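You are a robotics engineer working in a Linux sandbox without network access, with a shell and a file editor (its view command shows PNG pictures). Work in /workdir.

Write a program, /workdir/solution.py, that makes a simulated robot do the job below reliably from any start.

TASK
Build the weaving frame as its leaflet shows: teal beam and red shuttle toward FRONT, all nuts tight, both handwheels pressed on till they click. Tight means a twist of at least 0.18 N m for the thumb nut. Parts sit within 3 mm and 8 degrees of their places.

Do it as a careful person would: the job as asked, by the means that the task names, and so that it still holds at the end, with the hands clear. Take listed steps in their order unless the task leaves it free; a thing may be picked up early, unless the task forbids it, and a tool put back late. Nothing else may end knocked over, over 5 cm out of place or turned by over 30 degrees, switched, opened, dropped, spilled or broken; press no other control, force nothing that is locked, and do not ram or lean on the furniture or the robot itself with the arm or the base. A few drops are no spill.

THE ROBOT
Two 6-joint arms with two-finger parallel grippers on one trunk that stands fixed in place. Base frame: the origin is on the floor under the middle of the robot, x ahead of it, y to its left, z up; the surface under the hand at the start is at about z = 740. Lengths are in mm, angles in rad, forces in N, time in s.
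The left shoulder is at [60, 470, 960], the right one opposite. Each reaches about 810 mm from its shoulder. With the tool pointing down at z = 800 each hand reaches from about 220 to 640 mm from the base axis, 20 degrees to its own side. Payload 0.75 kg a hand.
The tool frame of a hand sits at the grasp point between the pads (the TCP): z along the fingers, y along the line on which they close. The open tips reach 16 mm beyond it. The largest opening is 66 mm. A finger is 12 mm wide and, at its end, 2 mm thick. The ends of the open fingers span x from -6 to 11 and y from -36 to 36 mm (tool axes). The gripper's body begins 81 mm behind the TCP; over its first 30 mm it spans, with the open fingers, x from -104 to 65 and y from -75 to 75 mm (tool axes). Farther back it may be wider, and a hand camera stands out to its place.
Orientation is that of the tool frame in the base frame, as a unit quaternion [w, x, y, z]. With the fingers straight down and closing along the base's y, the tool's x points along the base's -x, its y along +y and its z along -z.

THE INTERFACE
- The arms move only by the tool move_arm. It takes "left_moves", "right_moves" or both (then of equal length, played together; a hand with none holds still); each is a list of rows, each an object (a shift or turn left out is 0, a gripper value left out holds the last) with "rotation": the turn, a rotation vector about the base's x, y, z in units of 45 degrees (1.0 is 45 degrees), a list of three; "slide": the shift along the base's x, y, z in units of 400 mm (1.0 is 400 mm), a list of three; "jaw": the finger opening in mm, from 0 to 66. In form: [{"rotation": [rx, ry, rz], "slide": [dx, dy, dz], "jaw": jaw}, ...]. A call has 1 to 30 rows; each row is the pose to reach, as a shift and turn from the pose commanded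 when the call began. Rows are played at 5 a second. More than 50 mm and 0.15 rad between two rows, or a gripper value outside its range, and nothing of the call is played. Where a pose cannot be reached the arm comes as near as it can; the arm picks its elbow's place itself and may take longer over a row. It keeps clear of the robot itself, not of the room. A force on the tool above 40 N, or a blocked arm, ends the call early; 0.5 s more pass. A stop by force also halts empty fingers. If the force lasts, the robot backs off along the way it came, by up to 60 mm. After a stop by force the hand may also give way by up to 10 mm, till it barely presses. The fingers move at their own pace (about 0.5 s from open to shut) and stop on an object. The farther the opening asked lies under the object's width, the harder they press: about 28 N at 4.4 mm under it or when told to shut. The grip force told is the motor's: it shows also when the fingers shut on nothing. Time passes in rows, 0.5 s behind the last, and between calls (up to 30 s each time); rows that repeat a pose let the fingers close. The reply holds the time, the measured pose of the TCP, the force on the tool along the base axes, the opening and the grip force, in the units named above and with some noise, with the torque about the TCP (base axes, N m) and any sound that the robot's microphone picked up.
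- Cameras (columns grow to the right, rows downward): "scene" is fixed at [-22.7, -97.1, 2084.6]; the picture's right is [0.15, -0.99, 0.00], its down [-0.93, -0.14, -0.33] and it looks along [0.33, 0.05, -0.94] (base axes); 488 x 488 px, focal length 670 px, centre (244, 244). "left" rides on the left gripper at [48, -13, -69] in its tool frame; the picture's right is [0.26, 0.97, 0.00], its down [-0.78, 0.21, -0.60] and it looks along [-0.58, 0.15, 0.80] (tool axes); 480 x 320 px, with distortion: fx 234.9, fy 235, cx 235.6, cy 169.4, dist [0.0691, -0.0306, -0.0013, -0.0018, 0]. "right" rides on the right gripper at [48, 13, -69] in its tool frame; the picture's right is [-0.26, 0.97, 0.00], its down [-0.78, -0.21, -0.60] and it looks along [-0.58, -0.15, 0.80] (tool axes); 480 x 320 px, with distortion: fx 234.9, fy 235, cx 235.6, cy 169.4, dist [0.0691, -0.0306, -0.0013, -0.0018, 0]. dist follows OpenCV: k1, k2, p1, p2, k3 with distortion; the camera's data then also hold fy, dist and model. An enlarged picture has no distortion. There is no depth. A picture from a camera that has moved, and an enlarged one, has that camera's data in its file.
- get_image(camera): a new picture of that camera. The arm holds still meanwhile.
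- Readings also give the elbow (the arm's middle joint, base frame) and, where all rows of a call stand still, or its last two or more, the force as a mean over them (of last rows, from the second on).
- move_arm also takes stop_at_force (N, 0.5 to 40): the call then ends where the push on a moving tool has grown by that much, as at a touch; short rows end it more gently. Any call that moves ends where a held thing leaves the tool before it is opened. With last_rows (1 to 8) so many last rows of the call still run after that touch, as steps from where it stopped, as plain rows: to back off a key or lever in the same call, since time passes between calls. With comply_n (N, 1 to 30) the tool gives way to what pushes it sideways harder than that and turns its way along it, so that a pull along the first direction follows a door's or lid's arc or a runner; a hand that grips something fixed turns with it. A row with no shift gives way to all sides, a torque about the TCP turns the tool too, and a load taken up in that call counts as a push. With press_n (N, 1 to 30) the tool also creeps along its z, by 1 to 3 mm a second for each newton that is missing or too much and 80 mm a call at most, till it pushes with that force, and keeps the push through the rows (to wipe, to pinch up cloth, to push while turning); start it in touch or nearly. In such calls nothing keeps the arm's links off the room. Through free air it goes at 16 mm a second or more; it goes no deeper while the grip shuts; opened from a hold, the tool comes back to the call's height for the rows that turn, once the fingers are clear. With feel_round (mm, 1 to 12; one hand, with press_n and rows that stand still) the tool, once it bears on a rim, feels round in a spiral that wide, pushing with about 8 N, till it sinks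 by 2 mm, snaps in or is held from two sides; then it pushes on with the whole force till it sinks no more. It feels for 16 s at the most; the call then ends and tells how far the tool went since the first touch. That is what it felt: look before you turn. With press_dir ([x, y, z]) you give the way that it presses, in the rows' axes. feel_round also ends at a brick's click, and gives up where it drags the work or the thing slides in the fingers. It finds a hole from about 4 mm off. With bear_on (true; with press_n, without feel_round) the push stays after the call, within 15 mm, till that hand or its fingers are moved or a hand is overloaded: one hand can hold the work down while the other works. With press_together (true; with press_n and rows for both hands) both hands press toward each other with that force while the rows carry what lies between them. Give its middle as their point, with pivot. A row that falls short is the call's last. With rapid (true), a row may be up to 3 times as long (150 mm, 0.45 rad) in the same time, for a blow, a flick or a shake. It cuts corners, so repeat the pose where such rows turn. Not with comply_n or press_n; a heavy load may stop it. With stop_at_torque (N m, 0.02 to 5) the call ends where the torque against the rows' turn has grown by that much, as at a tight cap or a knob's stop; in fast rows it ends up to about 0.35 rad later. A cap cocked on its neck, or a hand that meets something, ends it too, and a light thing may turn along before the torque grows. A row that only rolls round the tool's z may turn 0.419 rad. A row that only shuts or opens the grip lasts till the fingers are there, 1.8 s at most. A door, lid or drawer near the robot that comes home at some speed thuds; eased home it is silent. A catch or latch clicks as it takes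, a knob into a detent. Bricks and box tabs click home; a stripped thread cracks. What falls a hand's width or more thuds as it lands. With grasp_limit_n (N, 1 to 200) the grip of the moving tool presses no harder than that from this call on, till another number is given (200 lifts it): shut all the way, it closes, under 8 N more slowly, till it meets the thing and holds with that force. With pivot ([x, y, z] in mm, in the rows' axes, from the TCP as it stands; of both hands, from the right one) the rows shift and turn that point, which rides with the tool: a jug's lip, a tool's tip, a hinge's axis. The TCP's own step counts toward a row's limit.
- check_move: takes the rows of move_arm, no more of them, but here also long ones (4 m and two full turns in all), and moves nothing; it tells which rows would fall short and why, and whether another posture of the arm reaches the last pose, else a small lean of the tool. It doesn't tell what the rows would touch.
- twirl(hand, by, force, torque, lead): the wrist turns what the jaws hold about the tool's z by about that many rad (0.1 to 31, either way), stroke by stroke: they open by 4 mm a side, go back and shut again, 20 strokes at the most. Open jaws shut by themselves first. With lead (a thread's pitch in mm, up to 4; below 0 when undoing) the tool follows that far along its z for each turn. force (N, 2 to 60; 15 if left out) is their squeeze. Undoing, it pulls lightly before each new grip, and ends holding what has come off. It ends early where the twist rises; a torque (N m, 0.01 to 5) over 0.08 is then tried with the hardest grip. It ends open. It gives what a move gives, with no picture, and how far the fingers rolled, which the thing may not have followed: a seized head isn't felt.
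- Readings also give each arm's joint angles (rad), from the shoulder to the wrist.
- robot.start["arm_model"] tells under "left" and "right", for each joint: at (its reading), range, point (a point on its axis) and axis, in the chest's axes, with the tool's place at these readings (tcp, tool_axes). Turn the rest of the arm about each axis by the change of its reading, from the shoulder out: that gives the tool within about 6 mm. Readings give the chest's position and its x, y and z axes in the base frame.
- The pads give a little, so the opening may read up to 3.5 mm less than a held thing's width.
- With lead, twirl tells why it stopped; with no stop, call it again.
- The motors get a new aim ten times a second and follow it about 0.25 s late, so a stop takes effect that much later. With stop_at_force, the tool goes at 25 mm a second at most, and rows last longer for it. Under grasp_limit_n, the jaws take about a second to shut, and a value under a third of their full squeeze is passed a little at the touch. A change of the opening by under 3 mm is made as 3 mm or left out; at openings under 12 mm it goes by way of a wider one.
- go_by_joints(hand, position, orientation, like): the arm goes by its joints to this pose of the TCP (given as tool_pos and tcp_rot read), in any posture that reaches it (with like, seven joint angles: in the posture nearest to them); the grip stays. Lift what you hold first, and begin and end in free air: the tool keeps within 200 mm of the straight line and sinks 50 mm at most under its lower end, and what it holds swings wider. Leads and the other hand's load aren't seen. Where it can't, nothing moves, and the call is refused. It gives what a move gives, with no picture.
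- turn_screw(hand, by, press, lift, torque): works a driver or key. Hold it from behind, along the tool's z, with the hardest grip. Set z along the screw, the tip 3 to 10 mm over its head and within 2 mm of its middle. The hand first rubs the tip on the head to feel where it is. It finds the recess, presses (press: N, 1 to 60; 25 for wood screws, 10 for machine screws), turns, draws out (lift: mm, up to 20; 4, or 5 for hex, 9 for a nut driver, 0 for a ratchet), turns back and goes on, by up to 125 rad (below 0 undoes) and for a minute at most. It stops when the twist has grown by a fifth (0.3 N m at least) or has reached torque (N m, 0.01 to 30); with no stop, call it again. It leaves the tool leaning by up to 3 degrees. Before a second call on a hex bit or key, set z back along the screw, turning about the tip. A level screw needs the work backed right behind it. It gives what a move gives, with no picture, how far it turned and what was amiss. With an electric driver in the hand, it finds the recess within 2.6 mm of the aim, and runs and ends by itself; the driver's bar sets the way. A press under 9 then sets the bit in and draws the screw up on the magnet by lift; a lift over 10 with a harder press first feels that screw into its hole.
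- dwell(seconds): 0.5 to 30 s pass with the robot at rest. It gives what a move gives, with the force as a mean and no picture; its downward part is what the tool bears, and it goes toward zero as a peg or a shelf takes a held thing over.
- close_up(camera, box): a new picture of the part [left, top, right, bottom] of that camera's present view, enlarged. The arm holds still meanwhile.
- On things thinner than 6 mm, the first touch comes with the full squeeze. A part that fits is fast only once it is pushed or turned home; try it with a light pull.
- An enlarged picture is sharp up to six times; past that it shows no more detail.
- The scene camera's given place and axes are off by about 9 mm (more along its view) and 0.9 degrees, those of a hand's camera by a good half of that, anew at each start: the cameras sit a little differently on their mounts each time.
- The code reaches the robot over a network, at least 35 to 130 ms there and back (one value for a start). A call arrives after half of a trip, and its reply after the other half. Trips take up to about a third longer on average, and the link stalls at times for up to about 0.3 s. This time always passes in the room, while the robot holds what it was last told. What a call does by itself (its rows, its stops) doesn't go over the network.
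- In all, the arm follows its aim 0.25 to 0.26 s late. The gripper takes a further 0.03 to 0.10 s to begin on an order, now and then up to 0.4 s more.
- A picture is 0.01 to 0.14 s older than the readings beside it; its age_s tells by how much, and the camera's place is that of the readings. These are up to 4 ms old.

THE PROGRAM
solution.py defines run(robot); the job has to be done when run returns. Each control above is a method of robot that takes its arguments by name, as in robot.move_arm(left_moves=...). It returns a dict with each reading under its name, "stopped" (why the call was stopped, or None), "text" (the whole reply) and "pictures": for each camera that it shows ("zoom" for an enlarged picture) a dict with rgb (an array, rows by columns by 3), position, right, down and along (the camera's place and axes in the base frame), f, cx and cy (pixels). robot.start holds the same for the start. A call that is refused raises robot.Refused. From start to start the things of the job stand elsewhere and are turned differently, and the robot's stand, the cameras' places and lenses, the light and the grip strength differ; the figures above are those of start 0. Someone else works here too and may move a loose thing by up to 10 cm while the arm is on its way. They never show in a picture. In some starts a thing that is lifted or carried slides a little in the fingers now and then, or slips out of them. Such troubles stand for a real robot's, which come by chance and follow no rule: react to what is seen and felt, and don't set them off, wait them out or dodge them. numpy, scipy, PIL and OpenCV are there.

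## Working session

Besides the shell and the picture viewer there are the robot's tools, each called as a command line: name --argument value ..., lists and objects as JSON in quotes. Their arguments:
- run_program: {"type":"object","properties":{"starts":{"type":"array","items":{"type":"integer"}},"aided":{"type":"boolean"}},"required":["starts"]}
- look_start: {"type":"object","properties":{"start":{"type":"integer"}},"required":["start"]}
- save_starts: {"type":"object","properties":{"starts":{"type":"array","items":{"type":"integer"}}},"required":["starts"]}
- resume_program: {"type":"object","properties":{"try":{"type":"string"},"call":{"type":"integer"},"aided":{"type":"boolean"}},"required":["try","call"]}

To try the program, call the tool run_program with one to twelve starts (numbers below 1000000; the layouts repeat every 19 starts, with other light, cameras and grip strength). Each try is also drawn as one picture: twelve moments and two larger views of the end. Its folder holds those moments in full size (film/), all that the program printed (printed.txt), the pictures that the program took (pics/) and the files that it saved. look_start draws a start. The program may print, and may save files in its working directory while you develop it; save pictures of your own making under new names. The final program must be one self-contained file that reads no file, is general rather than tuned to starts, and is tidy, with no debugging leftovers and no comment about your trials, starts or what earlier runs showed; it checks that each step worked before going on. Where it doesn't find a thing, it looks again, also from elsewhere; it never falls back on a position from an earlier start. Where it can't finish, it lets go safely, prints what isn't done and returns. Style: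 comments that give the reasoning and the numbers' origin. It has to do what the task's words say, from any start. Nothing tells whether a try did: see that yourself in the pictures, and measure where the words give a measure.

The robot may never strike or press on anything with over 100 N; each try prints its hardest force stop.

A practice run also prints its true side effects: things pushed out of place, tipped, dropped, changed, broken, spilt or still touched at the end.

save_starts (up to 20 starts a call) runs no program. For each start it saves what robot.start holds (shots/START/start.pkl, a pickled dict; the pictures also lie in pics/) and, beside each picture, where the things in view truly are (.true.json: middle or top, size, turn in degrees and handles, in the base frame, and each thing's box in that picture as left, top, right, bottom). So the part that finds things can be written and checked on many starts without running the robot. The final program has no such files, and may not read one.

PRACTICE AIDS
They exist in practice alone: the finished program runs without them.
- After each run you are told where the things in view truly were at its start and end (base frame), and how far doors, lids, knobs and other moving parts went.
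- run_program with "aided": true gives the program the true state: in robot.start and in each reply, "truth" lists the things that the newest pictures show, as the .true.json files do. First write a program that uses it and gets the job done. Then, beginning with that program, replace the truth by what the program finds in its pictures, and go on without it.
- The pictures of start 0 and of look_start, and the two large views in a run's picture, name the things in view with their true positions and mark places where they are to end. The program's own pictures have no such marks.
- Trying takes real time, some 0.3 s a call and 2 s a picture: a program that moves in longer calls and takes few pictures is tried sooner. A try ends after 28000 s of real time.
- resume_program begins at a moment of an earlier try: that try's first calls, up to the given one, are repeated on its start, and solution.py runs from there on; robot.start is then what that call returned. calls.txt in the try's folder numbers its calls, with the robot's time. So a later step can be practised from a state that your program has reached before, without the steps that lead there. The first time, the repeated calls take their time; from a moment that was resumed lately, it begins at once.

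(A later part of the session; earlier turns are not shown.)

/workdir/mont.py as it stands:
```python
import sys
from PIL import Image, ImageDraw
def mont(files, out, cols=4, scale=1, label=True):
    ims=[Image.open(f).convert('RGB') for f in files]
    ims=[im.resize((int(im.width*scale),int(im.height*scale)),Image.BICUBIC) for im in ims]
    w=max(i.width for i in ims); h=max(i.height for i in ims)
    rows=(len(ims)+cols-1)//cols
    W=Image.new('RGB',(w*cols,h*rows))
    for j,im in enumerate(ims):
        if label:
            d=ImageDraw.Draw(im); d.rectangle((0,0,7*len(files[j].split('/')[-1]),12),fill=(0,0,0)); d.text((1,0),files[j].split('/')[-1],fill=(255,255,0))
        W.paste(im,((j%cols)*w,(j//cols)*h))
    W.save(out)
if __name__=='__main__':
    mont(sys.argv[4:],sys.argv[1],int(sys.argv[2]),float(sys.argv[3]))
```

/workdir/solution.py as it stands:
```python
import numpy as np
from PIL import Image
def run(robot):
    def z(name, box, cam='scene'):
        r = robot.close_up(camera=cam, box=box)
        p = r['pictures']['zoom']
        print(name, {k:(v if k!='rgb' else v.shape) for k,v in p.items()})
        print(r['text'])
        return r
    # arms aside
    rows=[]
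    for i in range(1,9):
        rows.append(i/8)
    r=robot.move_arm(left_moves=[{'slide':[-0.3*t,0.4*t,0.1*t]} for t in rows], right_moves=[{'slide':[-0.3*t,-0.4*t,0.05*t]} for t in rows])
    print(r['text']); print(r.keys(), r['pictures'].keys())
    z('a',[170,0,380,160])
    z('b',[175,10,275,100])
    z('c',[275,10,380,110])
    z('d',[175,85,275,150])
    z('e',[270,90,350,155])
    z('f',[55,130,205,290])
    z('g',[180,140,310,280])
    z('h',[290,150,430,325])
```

View /workdir/pics/a.png

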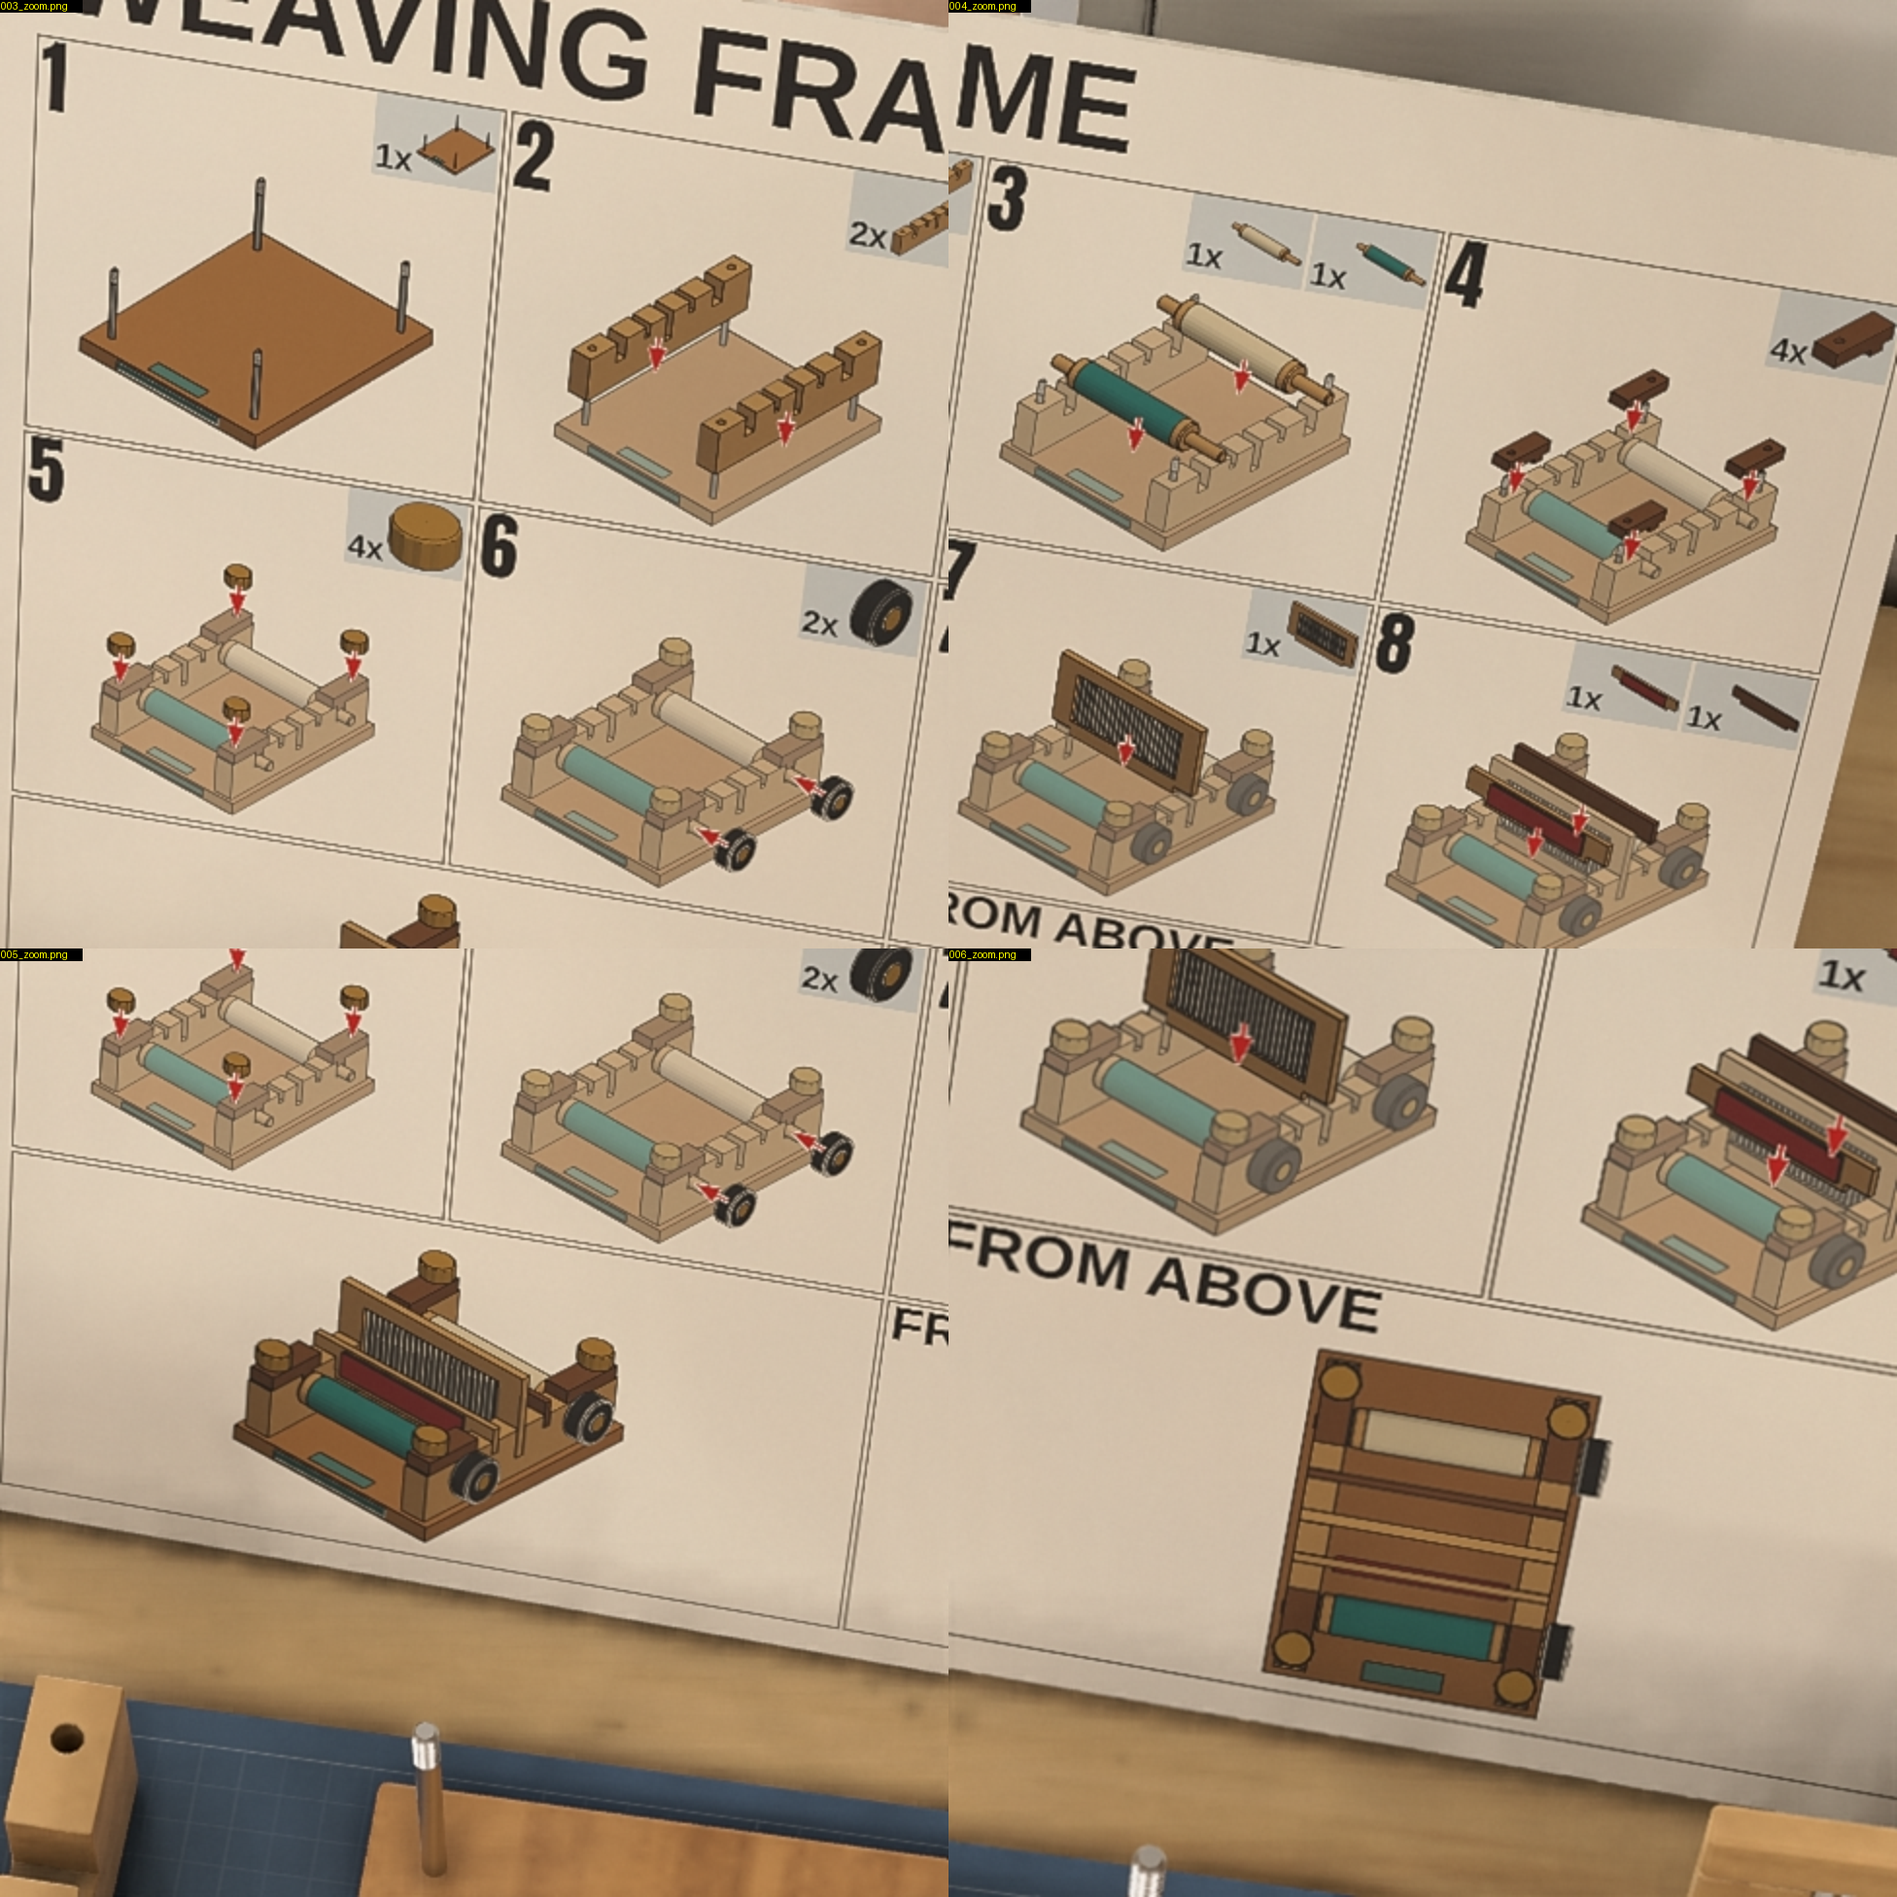

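View /workdir/pics/b.png

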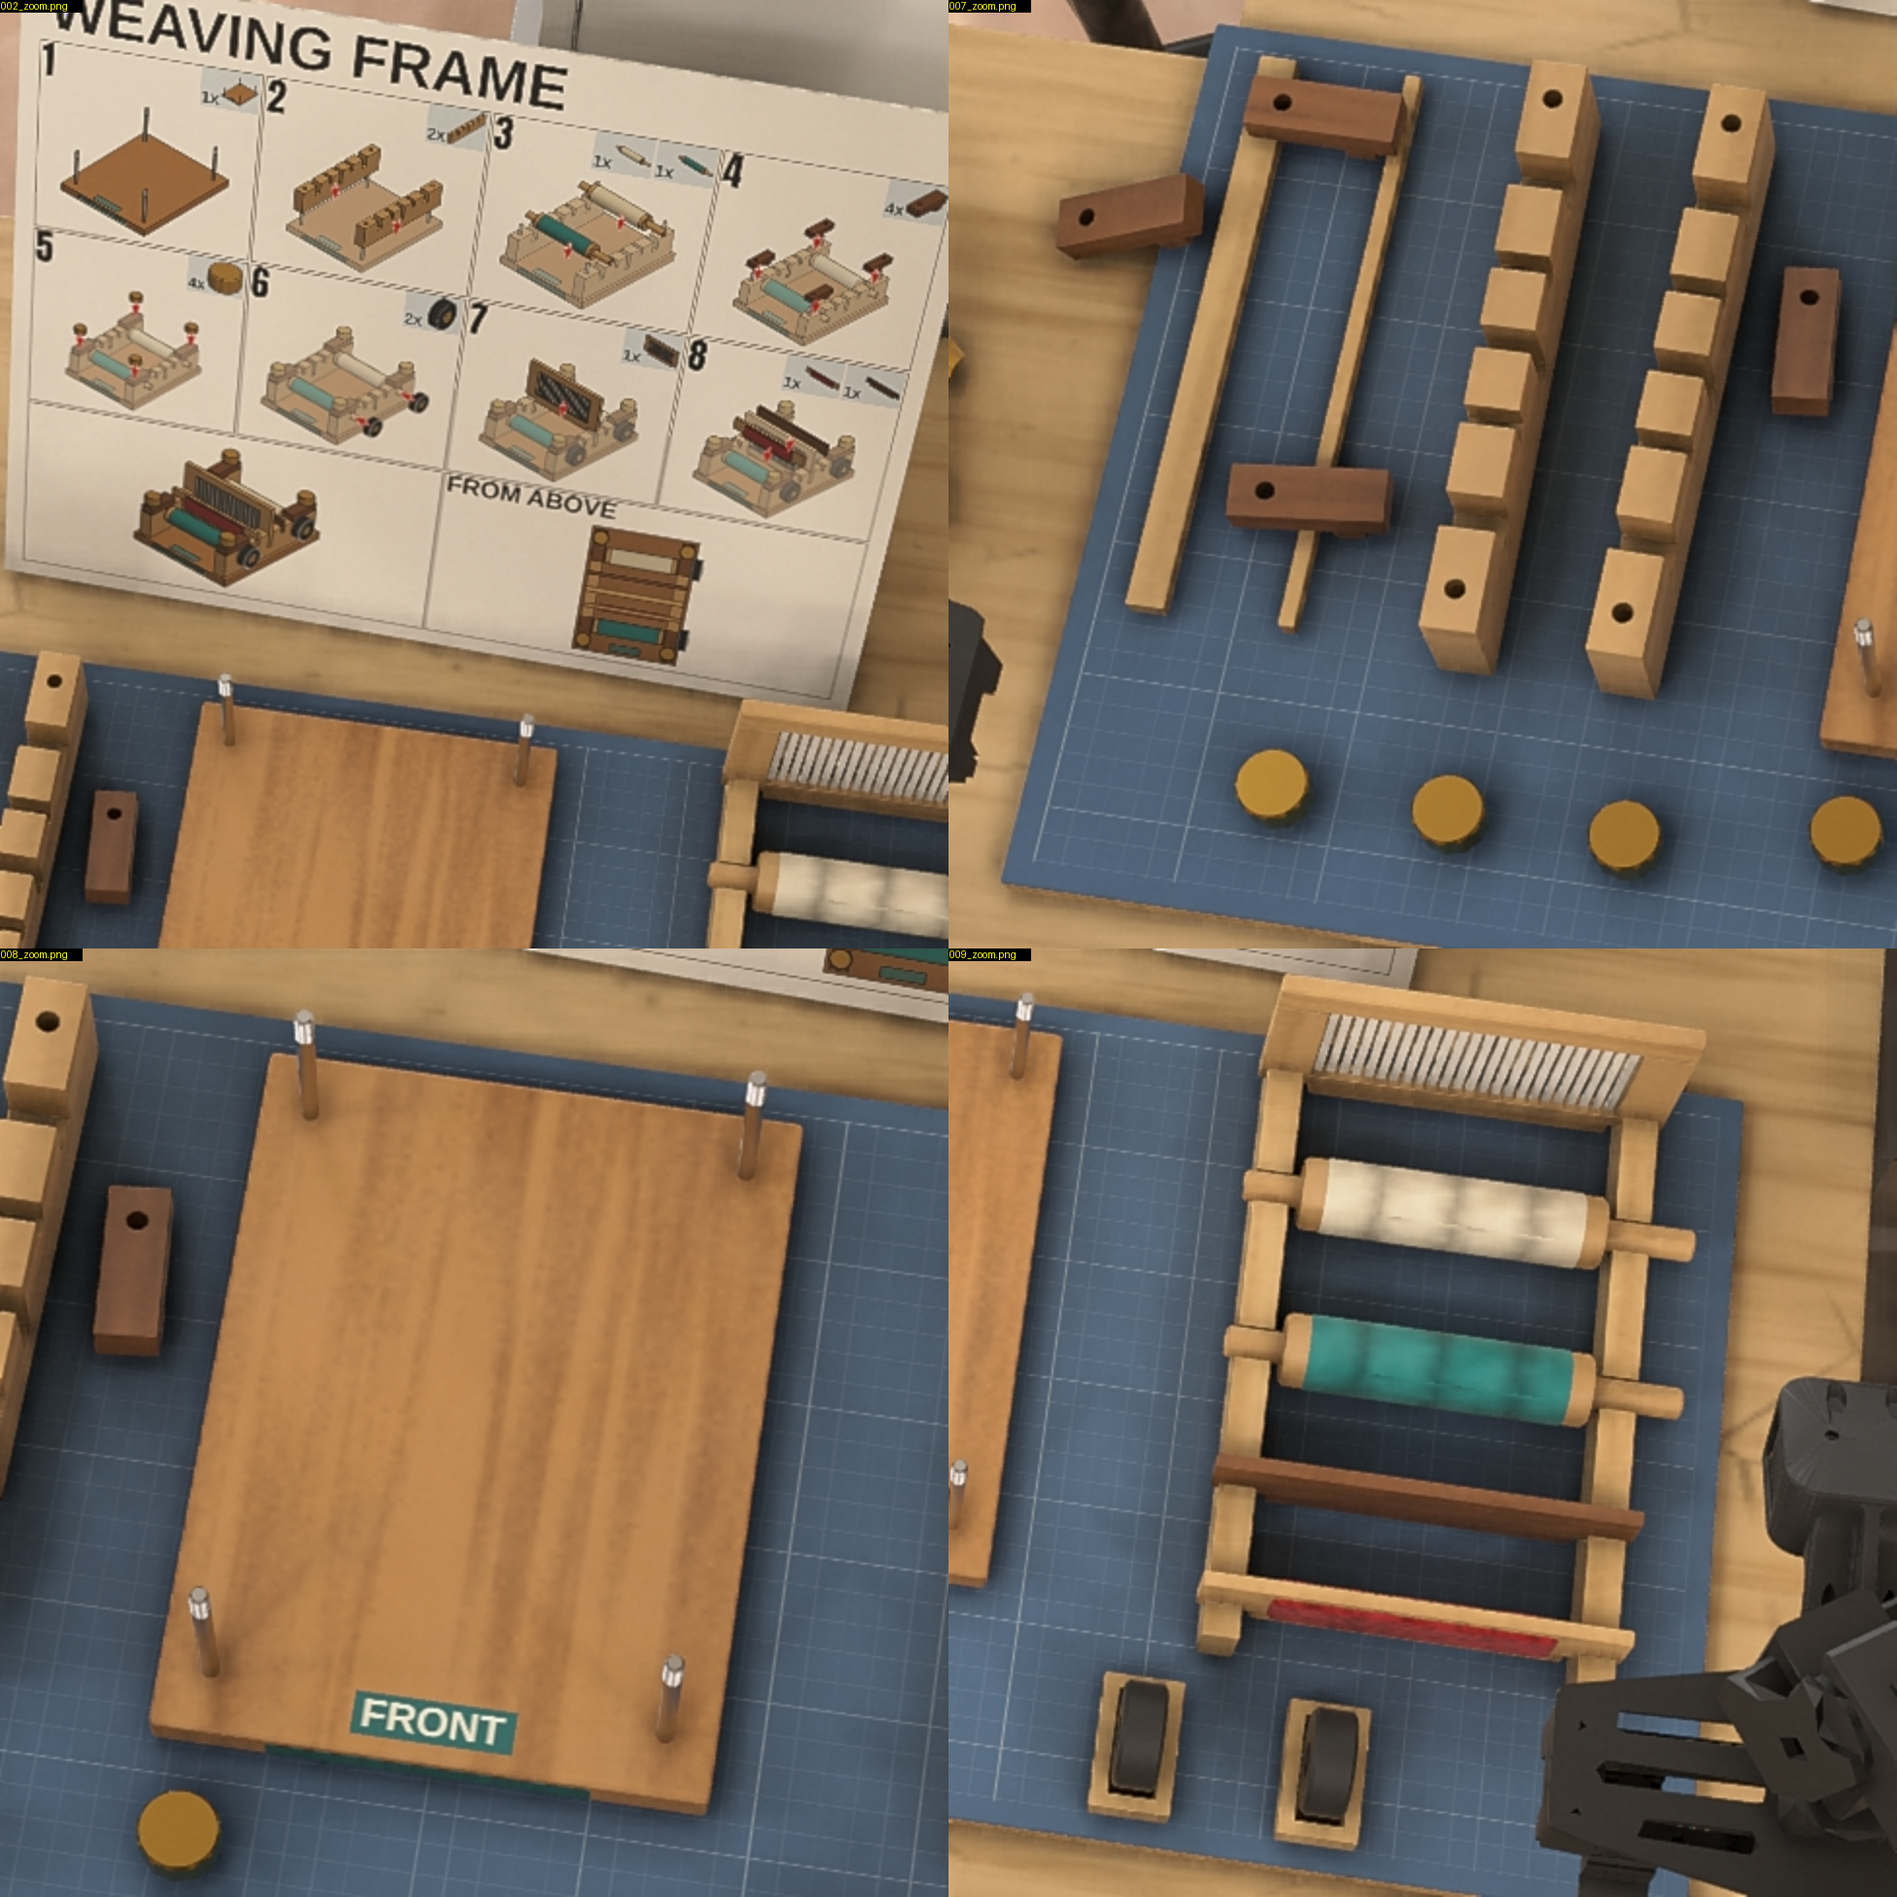

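```bash
cd /workdir; mkdir -p dev; cat > dev/basic.py <<'EOF'
import numpy as np, time, os, pickle
from scipy.spatial.transform import Rotation as Rot
DOWN=np.diag([-1.,1,-1])
def rv(v): return Rot.from_rotvec(np.asarray(v,float)).as_matrix()
def Rz(d): return rv([0,0,np.radians(d)])
def Ry(d): return rv([0,np.radians(d),0])
def Rx(d): return rv([np.radians(d),0,0])
def qR(q): return Rot.from_quat([q[1],q[2],q[3],q[0]]).as_matrix()
class B:
    def __init__(s,robot):
        s.robot=robot; s.r=robot.start; s.log=[]; s.pics=[]
    def pose(s,h): return np.array(s.r[h+'_tool_pos']),qR(s.r[h+'_tcp_rot'])
    def rel(s,h,dp,dr=(0,0,0),jaw=None,step=40,hold=0,**kw):
        dp=np.array(dp,float); dr=np.array(dr,float)
        n=int(max(1,np.ceil(np.linalg.norm(dp)/step),np.ceil(np.linalg.norm(dr)/0.14)))
        rows=[dict(slide=list(dp*(i+1)/n/400),rotation=list(dr*(i+1)/n/(np.pi/4))) for i in range(n)]
        rows+= [dict(rows[-1]) for _ in range(hold)]
        if jaw is not None:
            for r in rows: r['jaw']=jaw
        s.r=s.robot.move_arm(**{h+'_moves':rows},**kw)
        s.log.append((h,dp,dr,{k:v for k,v in s.r.items() if k!='pictures'}))
        return s.r
    def go(s,h,p,R,it=2,**kw):
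        for i in range(it):
            p0,R0=s.pose(h)
            s.rel(h,np.array(p)-p0,Rot.from_matrix(R@R0.T).as_rotvec(),**kw)
        p0,R0=s.pose(h)
        return np.array(p)-p0,np.degrees(Rot.from_matrix(R@R0.T).as_rotvec())
    def pic(s,cam,box=None,tag=''):
        r=s.robot.get_image(camera=cam) if box is None else s.robot.close_up(camera=cam,box=list(box))
        p=dict(r['pictures'][cam if box is None else 'zoom']); p['cam']=cam; p['box']=box; p['tag']=tag
        p['read']={k:v for k,v in s.r.items() if k not in('pictures',)}
        p['truth']=r.get('truth')
        s.pics.append(p); return p
    def save(s,name='data.pkl'):
        pickle.dump(dict(log=s.log,pics=s.pics,start=s.robot.start),open(name,'wb'))
EOF
cat > mk.sh <<'EOF'
#!/bin/bash
cat dev/basic.py $1 > solution.py
EOF
chmod +x mk.sh
cat > dev/e1.py <<'EOF'
def run(robot):
    print(os.getcwd(), os.cpu_count())
    b=B(robot)
    t=time.time()
    def T(s):
        nonlocal t
        print(s, round(time.time()-t,2), b.r['clock']); t=time.time()
    print(b.go('right',[260,-380,1000],DOWN)); T('go')
    print(b.go('left',[430,200,880],DOWN)); T('go')
    print(b.r['text'])
    r=robot.get_image(camera='left'); print(r.keys(), r['text']); T('img')
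    b.pic('left'); T('pic')
    b.pic('left',[0,0,480,320]); T('zoomfull')
    b.pic('left',[120,0,360,160]); T('zoom')
    b.pic('left',[160,100,320,260]); T('zoom')
    b.rel('left',[0,0,0],jaw=0,hold=3); T('jaw')
    b.pic('left'); b.pic('left',[180,120,300,240])
    b.rel('left',[0,0,0],jaw=20,hold=3); T('jaw')
    b.pic('left'); b.pic('left',[180,120,300,240])
    b.pic('scene',[60,130,220,290])
    p,R=b.pose('left')
    for tgt in ([610,40,835],[520,100,835],[520,90,835],[420,0,835]):
        r=robot.check_move(left_moves=[dict(slide=list((np.array(tgt)-p)/400))]); print(tgt,r)
    T('check')
    for d in [1,1,1,1,-1,-1,-1,-1,-1,-1,3,3,-3,-3]:
        for ax in range(3):
            p0,_=b.pose('left'); dp=np.zeros(3); dp[ax]=d
            b.rel('left',dp); print(dp,np.round(b.pose('left')[0]-p0,1),b.r['left_ft_force'])
    T('small')
    b.save()
EOF
./mk.sh dev/e1.py
```

```text
(no output)
```

run_program --starts '[0]'

```text
start 0: the program ran to its end; ended at 45 s after 62 calls; force stops 0; side effects: none; picture: runs/003_start0/film.png
truly, at the start (base frame, mm): frame base middle [515.0, -30.0, 790.0], turned -90.0 degrees; frame side middle [520.0, 125.0, 771.0], turned -91.0 degrees; frame side middle [520.0, 187.0, 771.0], turned -89.0 degrees; teal cloth beam middle [507.0, -282.0, 771.0], turned 0.0 degrees; cream warp beam middle [573.0, -282.0, 771.0], turned 0.0 degrees; bearing cap middle [462.0, 250.0, 760.0], turned 6.0 degrees; bearing cap middle [563.0, 339.0, 754.0], turned 9.0 degrees; bearing cap middle [549.0, 87.0, 756.0], turned -85.0 degrees; bearing cap middle [611.0, 277.0, 760.0], turned 0.0 degrees; heddle middle [628.0, -275.0, 796.0], turned -90.0 degrees; shed stick middle [452.0, -275.0, 773.0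], turned -90.0 degrees; red stick shuttle middle [405.0, -275.0, 773.0], turned -90.0 degrees; handwheel middle [346.0, -180.0, 772.0], turned -161.0 degrees; handwheel middle [346.0, -250.0, 772.0], turned -161.0 degrees; thumb nut middle [355.0, 240.0, 757.0], turned -90.0 degrees; thumb nut middle [355.0, 178.0, 757.0], turned -90.0 degrees
truly, at the end (base frame, mm): frame base middle [515.0, -30.0, 790.0], turned -90.0 degrees; frame side middle [520.0, 125.0, 771.0], turned -91.0 degrees; frame side middle [520.0, 187.0, 771.0], turned -89.0 degrees; teal cloth beam middle [507.0, -282.0, 771.0], turned 0.0 degrees; cream warp beam middle [573.0, -282.0, 771.0], turned 0.0 degrees; bearing cap middle [462.0, 250.0, 760.0], turned 6.0 degrees; bearing cap middle [549.0, 87.0, 756.0], turned -85.0 degrees; bearing cap middle [611.0, 277.0, 760.0], turned 0.0 degrees; heddle middle [628.0, -275.0, 796.0], turned -90.0 degrees; shed stick middle [452.0, -275.0, 773.0], turned -90.0 degrees; red stick shuttle middle [405.0, -275.0, 773.0], turned -90.0 degrees; handwheel middle [346.0, -180.0, 772.0], turned -161.0 degrees; handwheel middle [346.0, -250.0, 772.0], turned -161.0 degrees; thumb nut middle [355.0, 240.0, 757.0], turned -90.0 degrees; thumb nut middle [355.0, 178.0, 757.0], turned -90.0 degrees; thumb nut middle [355.0, 116.0, 757.0], turned -90.0 degrees
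in reach': '', 'pictures': {}}
[520, 90, 835] {'stopped': None, 'text': 'left hand would fall short: row 1 (row 1: joint 2 at its end (1 is at the shoulder); short by 4.0 mm and 0.0 rad; another posture of the arm reaches the last pose)', 'left hand would fall short': 'row 1 (row 1: joint 2 at its end (1 is at the shoulder); short by 4.0 mm and 0.0 rad; another posture of the arm reaches the last pose)', 'pictures': {}}
[420, 0, 835] {'stopped': None, 'text': 'every row is in reach', 'every row is in reach': '', 'pictures': {}}
check 1.8 8.9
[1. 0. 0.] [ 0.2 -0.1 -1.2] [-3.1, 3.1, -0.2]
[0. 1. 0.] [ 0.3 -0.4  0.7] [-3.5, 2.6, 0.3]
[0. 0. 1.] [-0.1  0.1  0.1] [-4.0, 0.9, 0.2]
[1. 0. 0.] [ 0.5 -0.3  0.8] [-3.9, 2.5, -0.5]
[0. 1. 0.] [0.2 0.  0.1] [-4.1, 2.0, -0.2]
[0. 0. 1.] [-0.1  0.1  0.2] [-2.9, 1.5, -0.2]
[1. 0. 0.] [0.8 0.1 1. ] [-3.6, 2.1, 0.4]
[0. 1. 0.] [ 0.1 -0.1  0.1] [-4.1, 2.9, -0.6]
[0. 0. 1.] [0.5 0.8 0. ] [-2.6, 1.0, -0.5]
[1. 0. 0.] [-0.1  0.1  0.1] [-3.6, 2.1, -1.1]
[0. 1. 0.] [0.4 0.4 0.3] [-1.9, 1.5, -0.2]
[0. 0. 1.] [0.1 0.  0. ] [-0.2, 0.7, 0.0]
[-1.  0.  0.] [0.1 0.  0.1] [-1.1, 0.7, 0.0]
[ 0. -1.  0.] [0. 0. 0.] [0.3, 0.0, -0.3]
[ 0.  0. -1.] [0.1 0.  0.1] [-2.1, 1.2, 0.1]
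[-1.  0.  0.] [0.1 0.  0. ] [-1.9, 0.6, 0.4]
[ 0. -1.  0.] [ 0.  -0.1  0. ] [-1.4, 0.7, 0.3]
[ 0.  0. -1.] [ 0.1 -0.1 -0.3] [-1.9, 1.7, 0.0]
[-1.  0.  0.] [0.1 0.  0. ] [0.2, -0.1, 0.1]
[ 0. -1.  0.] [-0.1 -0.1  0. ] [0.0, 0.7, 0.3]
[ 0.  0. -1.] [ 0.3 -0.2 -0.1] [0.6, 0.2, -0.4]
[-1.  0.  0.] [ 0.2 -0.2  0. ] [1.7, -1.3, 1.2]
[ 0. -1.  0.] [-0.2 -0.6  0. ] [2.1, 0.1, 1.2]
[ 0.  0. -1.] [ 0.1 -0.2 -0.1] [1.1, 0.3, 1.6]
[-1.  0.  0.] [-0.6 -0.8 -0.8] [2.8, -0.5, 0.7]
[ 0. -1.  0.] [-1.  -0.7 -0.6] [0.3, -0.7, 0.5]
[ 0.  0. -1.] [-0.1  0.   0. ] [0.6, -0.8, 0.5]
[-1.  0.  0.] [ 0.3 -0.1 -0.7] [2.6, -1.1, 0.3]
[ 0. -1.  0.] [-1.  -0.7  0.1] [0.7, 0.0, 0.5]
[ 0.  0. -1.] [-0.1 -0.1 -0.1] [-0.4, 1.3, 1.2]
[3. 0. 0.] [ 0.   0.1 -1.3] [-2.7, 2.4, 1.0]
[0. 3. 0.] [ 0.5 -0.4 -0.2] [0.8, -1.1, 1.0]
[0. 0. 3.] [-1.4  0.9  0.1] [-1.1, 0.2, 0.6]
[3. 0. 0.] [0.7 1.3 0.3] [-3.1, 1.8, -0.2]
[0. 3. 0.] [ 1.7  2.2 -0.1] [0.3, -1.2, -0.8]
[0. 0. 3.] [-0.4  0.4  0.1] [-0.2, 0.7, 0.0]
[-3.  0.  0.] [-0.6  0.4  0.1] [1.3, -1.7, 0.3]
[ 0. -3.  0.] [-0.2  0.1  0.1] [-0.1, 1.7, -1.3]
[ 0.  0. -3.] [ 0.6 -1.3  0. ] [-1.4, 1.5, -0.1]
[-3.  0.  0.] [-0.5 -1.5  0.3] [3.3, -1.2, 0.9]
[ 0. -3.  0.] [-1.4 -2.2 -0.2] [-0.3, -0.4, 0.5]
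[ 0.  0. -3.] [ 0.  -1.4 -0.1] [1.6, -0.7, 0.5]
small 25.12 44.5
```

```bash
cd /workdir; d=$(ls -d runs/* | tail -1); ls $d $d/pics; cat $d/printed.txt
```

```text
runs/003_start0:
calls.txt
data.pkl
film
film.png
pics
printed.txt
solution.py

runs/003_start0/pics:
000_left.json
000_left.png
000_right.json
000_right.png
000_scene.json
000_scene.png
005_left.json
005_left.png
006_left.json
006_left.png
007_zoom.json
007_zoom.png
009_zoom.json
009_zoom.png
010_zoom.json
010_zoom.png
012_left.json
012_left.png
013_zoom.json
013_zoom.png
015_left.json
015_left.png
016_zoom.json
016_zoom.png
017_zoom.json
017_zoom.png
/workdir/runs/003_start0 2
(array([ 0.9,  0.8, -0.4]), array([-0.22918266, -0.11459133, -0.11459133]))
go 1.95 2.6
(array([ 2.7, -2.5,  6.1]), array([-0.45835829, -0.68753744,  0.        ]))
go 1.46 4.7
clock: 4.7
left_tool_pos: [427.3, 202.5, 873.9]
left_tcp_rot: [-0.006, 0.0, 1.0, 0.004]
left_ft_force: [-3.4, 2.5, 1.0]
left_wrist_torque: [0.0, -0.02, 0.06]
left_width: 66.1
left_finger_force: 0.1
left_joint angles: [0.628, 0.459, 0.0, 1.555, 0.002, 1.141, 0.627]
left_elbow: [211.1, 360.0, 1203.0]
right_tool_pos: [258.7, -381.2, 999.5]
right_tcp_rot: [-0.001, -0.001, 1.0, 0.002]
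right_ft_force: [2.0, 1.3, 1.0]
right_wrist_torque: [0.0, 0.06, -0.03]
right_width: 66.1
right_finger_force: 0.2
right_joint angles: [0.415, -0.449, 0.0, 2.211, 0.005, 1.381, 0.412]
right_elbow: [-10.2, -500.9, 1256.1]
left joints allow a turn about the tool's z of: [3.665, -2.443]
chest position: [0.1, 0.1, 960.1]
chest axes: [[1.0, 0.0, 0.0], [0.0, 1.0, 0.0], [0.0, 0.0, 1.0]]
dict_keys(['stopped', 'text', 'taken', 'pictures']) taken
img 0.56 4.7
pic 0.45 4.7
zoomfull 0.38 4.7
zoom 0.45 4.7
zoom 0.4 4.7
jaw 1.26 7.1
jaw 2.07 8.9
[610, 40, 835] {'stopped': None, 'text': 'left hand would fall short: row 1 (row 1: joint 2 at its end (1 is at the shoulder); short by 108.0 mm and 0.0 rad; no clear posture reaches the last pose from here)', 'left hand would fall short': 'row 1 (row 1: joint 2 at its end (1 is at the shoulder); short by 108.0 mm and 0.0 rad; no clear posture reaches the last pose from here)', 'pictures': {}}
[520, 100, 835] {'stopped': None, 'text': 'every row is in reach', 'every row is in reach': '', 'pictures': {}}
[520, 90, 835] {'stopped': None, 'text': 'left hand would fall short: row 1 (row 1: joint 2 at its end (1 is at the shoulder); short by 4.0 mm and 0.0 rad; another posture of the arm reaches the last pose)', 'left hand would fall short': 'row 1 (row 1: joint 2 at its end (1 is at the shoulder); short by 4.0 mm and 0.0 rad; another posture of the arm reaches the last pose)', 'pictures': {}}
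[420, 0, 835] {'stopped': None, 'text': 'every row is in reach', 'every row is in reach': '', 'pictures': {}}
check 1.8 8.9
[1. 0. 0.] [ 0.2 -0.1 -1.2] [-3.1, 3.1, -0.2]
[0. 1. 0.] [ 0.3 -0.4  0.7] [-3.5, 2.6, 0.3]
[0. 0. 1.] [-0.1  0.1  0.1] [-4.0, 0.9, 0.2]
[1. 0. 0.] [ 0.5 -0.3  0.8] [-3.9, 2.5, -0.5]
[0. 1. 0.] [0.2 0.  0.1] [-4.1, 2.0, -0.2]
[0. 0. 1.] [-0.1  0.1  0.2] [-2.9, 1.5, -0.2]
[1. 0. 0.] [0.8 0.1 1. ] [-3.6, 2.1, 0.4]
[0. 1. 0.] [ 0.1 -0.1  0.1] [-4.1, 2.9, -0.6]
[0. 0. 1.] [0.5 0.8 0. ] [-2.6, 1.0, -0.5]
[1. 0. 0.] [-0.1  0.1  0.1] [-3.6, 2.1, -1.1]
[0. 1. 0.] [0.4 0.4 0.3] [-1.9, 1.5, -0.2]
[0. 0. 1.] [0.1 0.  0. ] [-0.2, 0.7, 0.0]
[-1.  0.  0.] [0.1 0.  0.1] [-1.1, 0.7, 0.0]
[ 0. -1.  0.] [0. 0. 0.] [0.3, 0.0, -0.3]
[ 0.  0. -1.] [0.1 0.  0.1] [-2.1, 1.2, 0.1]
[-1.  0.  0.] [0.1 0.  0. ] [-1.9, 0.6, 0.4]
[ 0. -1.  0.] [ 0.  -0.1  0. ] [-1.4, 0.7, 0.3]
[ 0.  0. -1.] [ 0.1 -0.1 -0.3] [-1.9, 1.7, 0.0]
[-1.  0.  0.] [0.1 0.  0. ] [0.2, -0.1, 0.1]
[ 0. -1.  0.] [-0.1 -0.1  0. ] [0.0, 0.7, 0.3]
[ 0.  0. -1.] [ 0.3 -0.2 -0.1] [0.6, 0.2, -0.4]
[-1.  0.  0.] [ 0.2 -0.2  0. ] [1.7, -1.3, 1.2]
[ 0. -1.  0.] [-0.2 -0.6  0. ] [2.1, 0.1, 1.2]
[ 0.  0. -1.] [ 0.1 -0.2 -0.1] [1.1, 0.3, 1.6]
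[-1.  0.  0.] [-0.6 -0.8 -0.8] [2.8, -0.5, 0.7]
[ 0. -1.  0.] [-1.  -0.7 -0.6] [0.3, -0.7, 0.5]
[ 0.  0. -1.] [-0.1  0.   0. ] [0.6, -0.8, 0.5]
[-1.  0.  0.] [ 0.3 -0.1 -0.7] [2.6, -1.1, 0.3]
[ 0. -1.  0.] [-1.  -0.7  0.1] [0.7, 0.0, 0.5]
[ 0.  0. -1.] [-0.1 -0.1 -0.1] [-0.4, 1.3, 1.2]
[3. 0. 0.] [ 0.   0.1 -1.3] [-2.7, 2.4, 1.0]
[0. 3. 0.] [ 0.5 -0.4 -0.2] [0.8, -1.1, 1.0]
[0. 0. 3.] [-1.4  0.9  0.1] [-1.1, 0.2, 0.6]
[3. 0. 0.] [0.7 1.3 0.3] [-3.1, 1.8, -0.2]
[0. 3. 0.] [ 1.7  2.2 -0.1] [0.3, -1.2, -0.8]
[0. 0. 3.] [-0.4  0.4  0.1] [-0.2, 0.7, 0.0]
[-3.  0.  0.] [-0.6  0.4  0.1] [1.3, -1.7, 0.3]
[ 0. -3.  0.] [-0.2  0.1  0.1] [-0.1, 1.7, -1.3]
[ 0.  0. -3.] [ 0.6 -1.3  0. ] [-1.4, 1.5, -0.1]
[-3.  0.  0.] [-0.5 -1.5  0.3] [3.3, -1.2, 0.9]
[ 0. -3.  0.] [-1.4 -2.2 -0.2] [-0.3, -0.4, 0.5]
[ 0.  0. -3.] [ 0.  -1.4 -0.1] [1.6, -0.7, 0.5]
small 25.12 44.5
```

```bash
cd /workdir; d=runs/003_start0; python3 mont.py pics/a.png 3 1.3 $d/pics/{006_left,007_zoom,009_zoom,010_zoom,012_left,013_zoom,015_left,016_zoom,017_zoom}.png; cat $d/pics/007_zoom.json; echo; cat $d/pics/009_zoom.json; echo; cat $d/pics/010_zoom.json; echo; cat $d/pics/013_zoom.json; python3 -c "
import pickle
d=pickle.load(open('$d/data.pkl','rb'))
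for p in d['pics']: print(p['box'],p['rgb'].shape,p['f'],p['cx'],p['cy'],p['read']['left_width'])
"
```

```text
{"position": [381.2, 188.7, 943.6], "right": [-0.2552, 0.9668, 0.0111], "down": [0.7817, 0.1995, 0.591], "along": [0.5691, 0.1595, -0.8066], "f": 240.9, "cx": 234.0, "cy": 168.6, "age_s": 0.051}
{"position": [381.2, 188.7, 943.6], "right": [-0.2552, 0.9668, 0.0111], "down": [0.7816, 0.1995, 0.591], "along": [0.5692, 0.1595, -0.8066], "f": 477.2, "cx": 230.7, "cy": 335.3, "age_s": 0.047}
{"position": [381.2, 188.7, 943.6], "right": [-0.2552, 0.9668, 0.0111], "down": [0.7816, 0.1995, 0.5911], "along": [0.5692, 0.1594, -0.8066], "f": 473.7, "cx": 230.9, "cy": 138.8, "age_s": 0.033}
{"position": [381.4, 188.6, 943.7], "right": [-0.2523, 0.9676, 0.0105], "down": [0.7819, 0.1974, 0.5913], "along": [0.5701, 0.1575, -0.8063], "f": 629.2, "cx": 228.1, "cy": 131.7, "age_s": 0.05}None (320, 480, 3) 234.9 235.6 169.4 66.1
[0, 0, 480, 320] (320, 480, 3) 240.9 234.0 168.6 66.1
[120, 0, 360, 160] (320, 480, 3) 477.2 230.7 335.3 66.1
[160, 100, 320, 260] (320, 480, 3) 473.7 230.9 138.8 66.1
None (320, 480, 3) 234.9 235.6 169.4 0.0
[180, 120, 300, 240] (320, 480, 3) 629.2 228.1 131.7 0.0
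None (320, 480, 3) 234.9 235.6 169.4 20.0
[180, 120, 300, 240] (320, 480, 3) 629.2 228.1 131.7 20.0
[60, 130, 220, 290] (488, 488, 3) 2044.7 561.2 347.7 20.0
```

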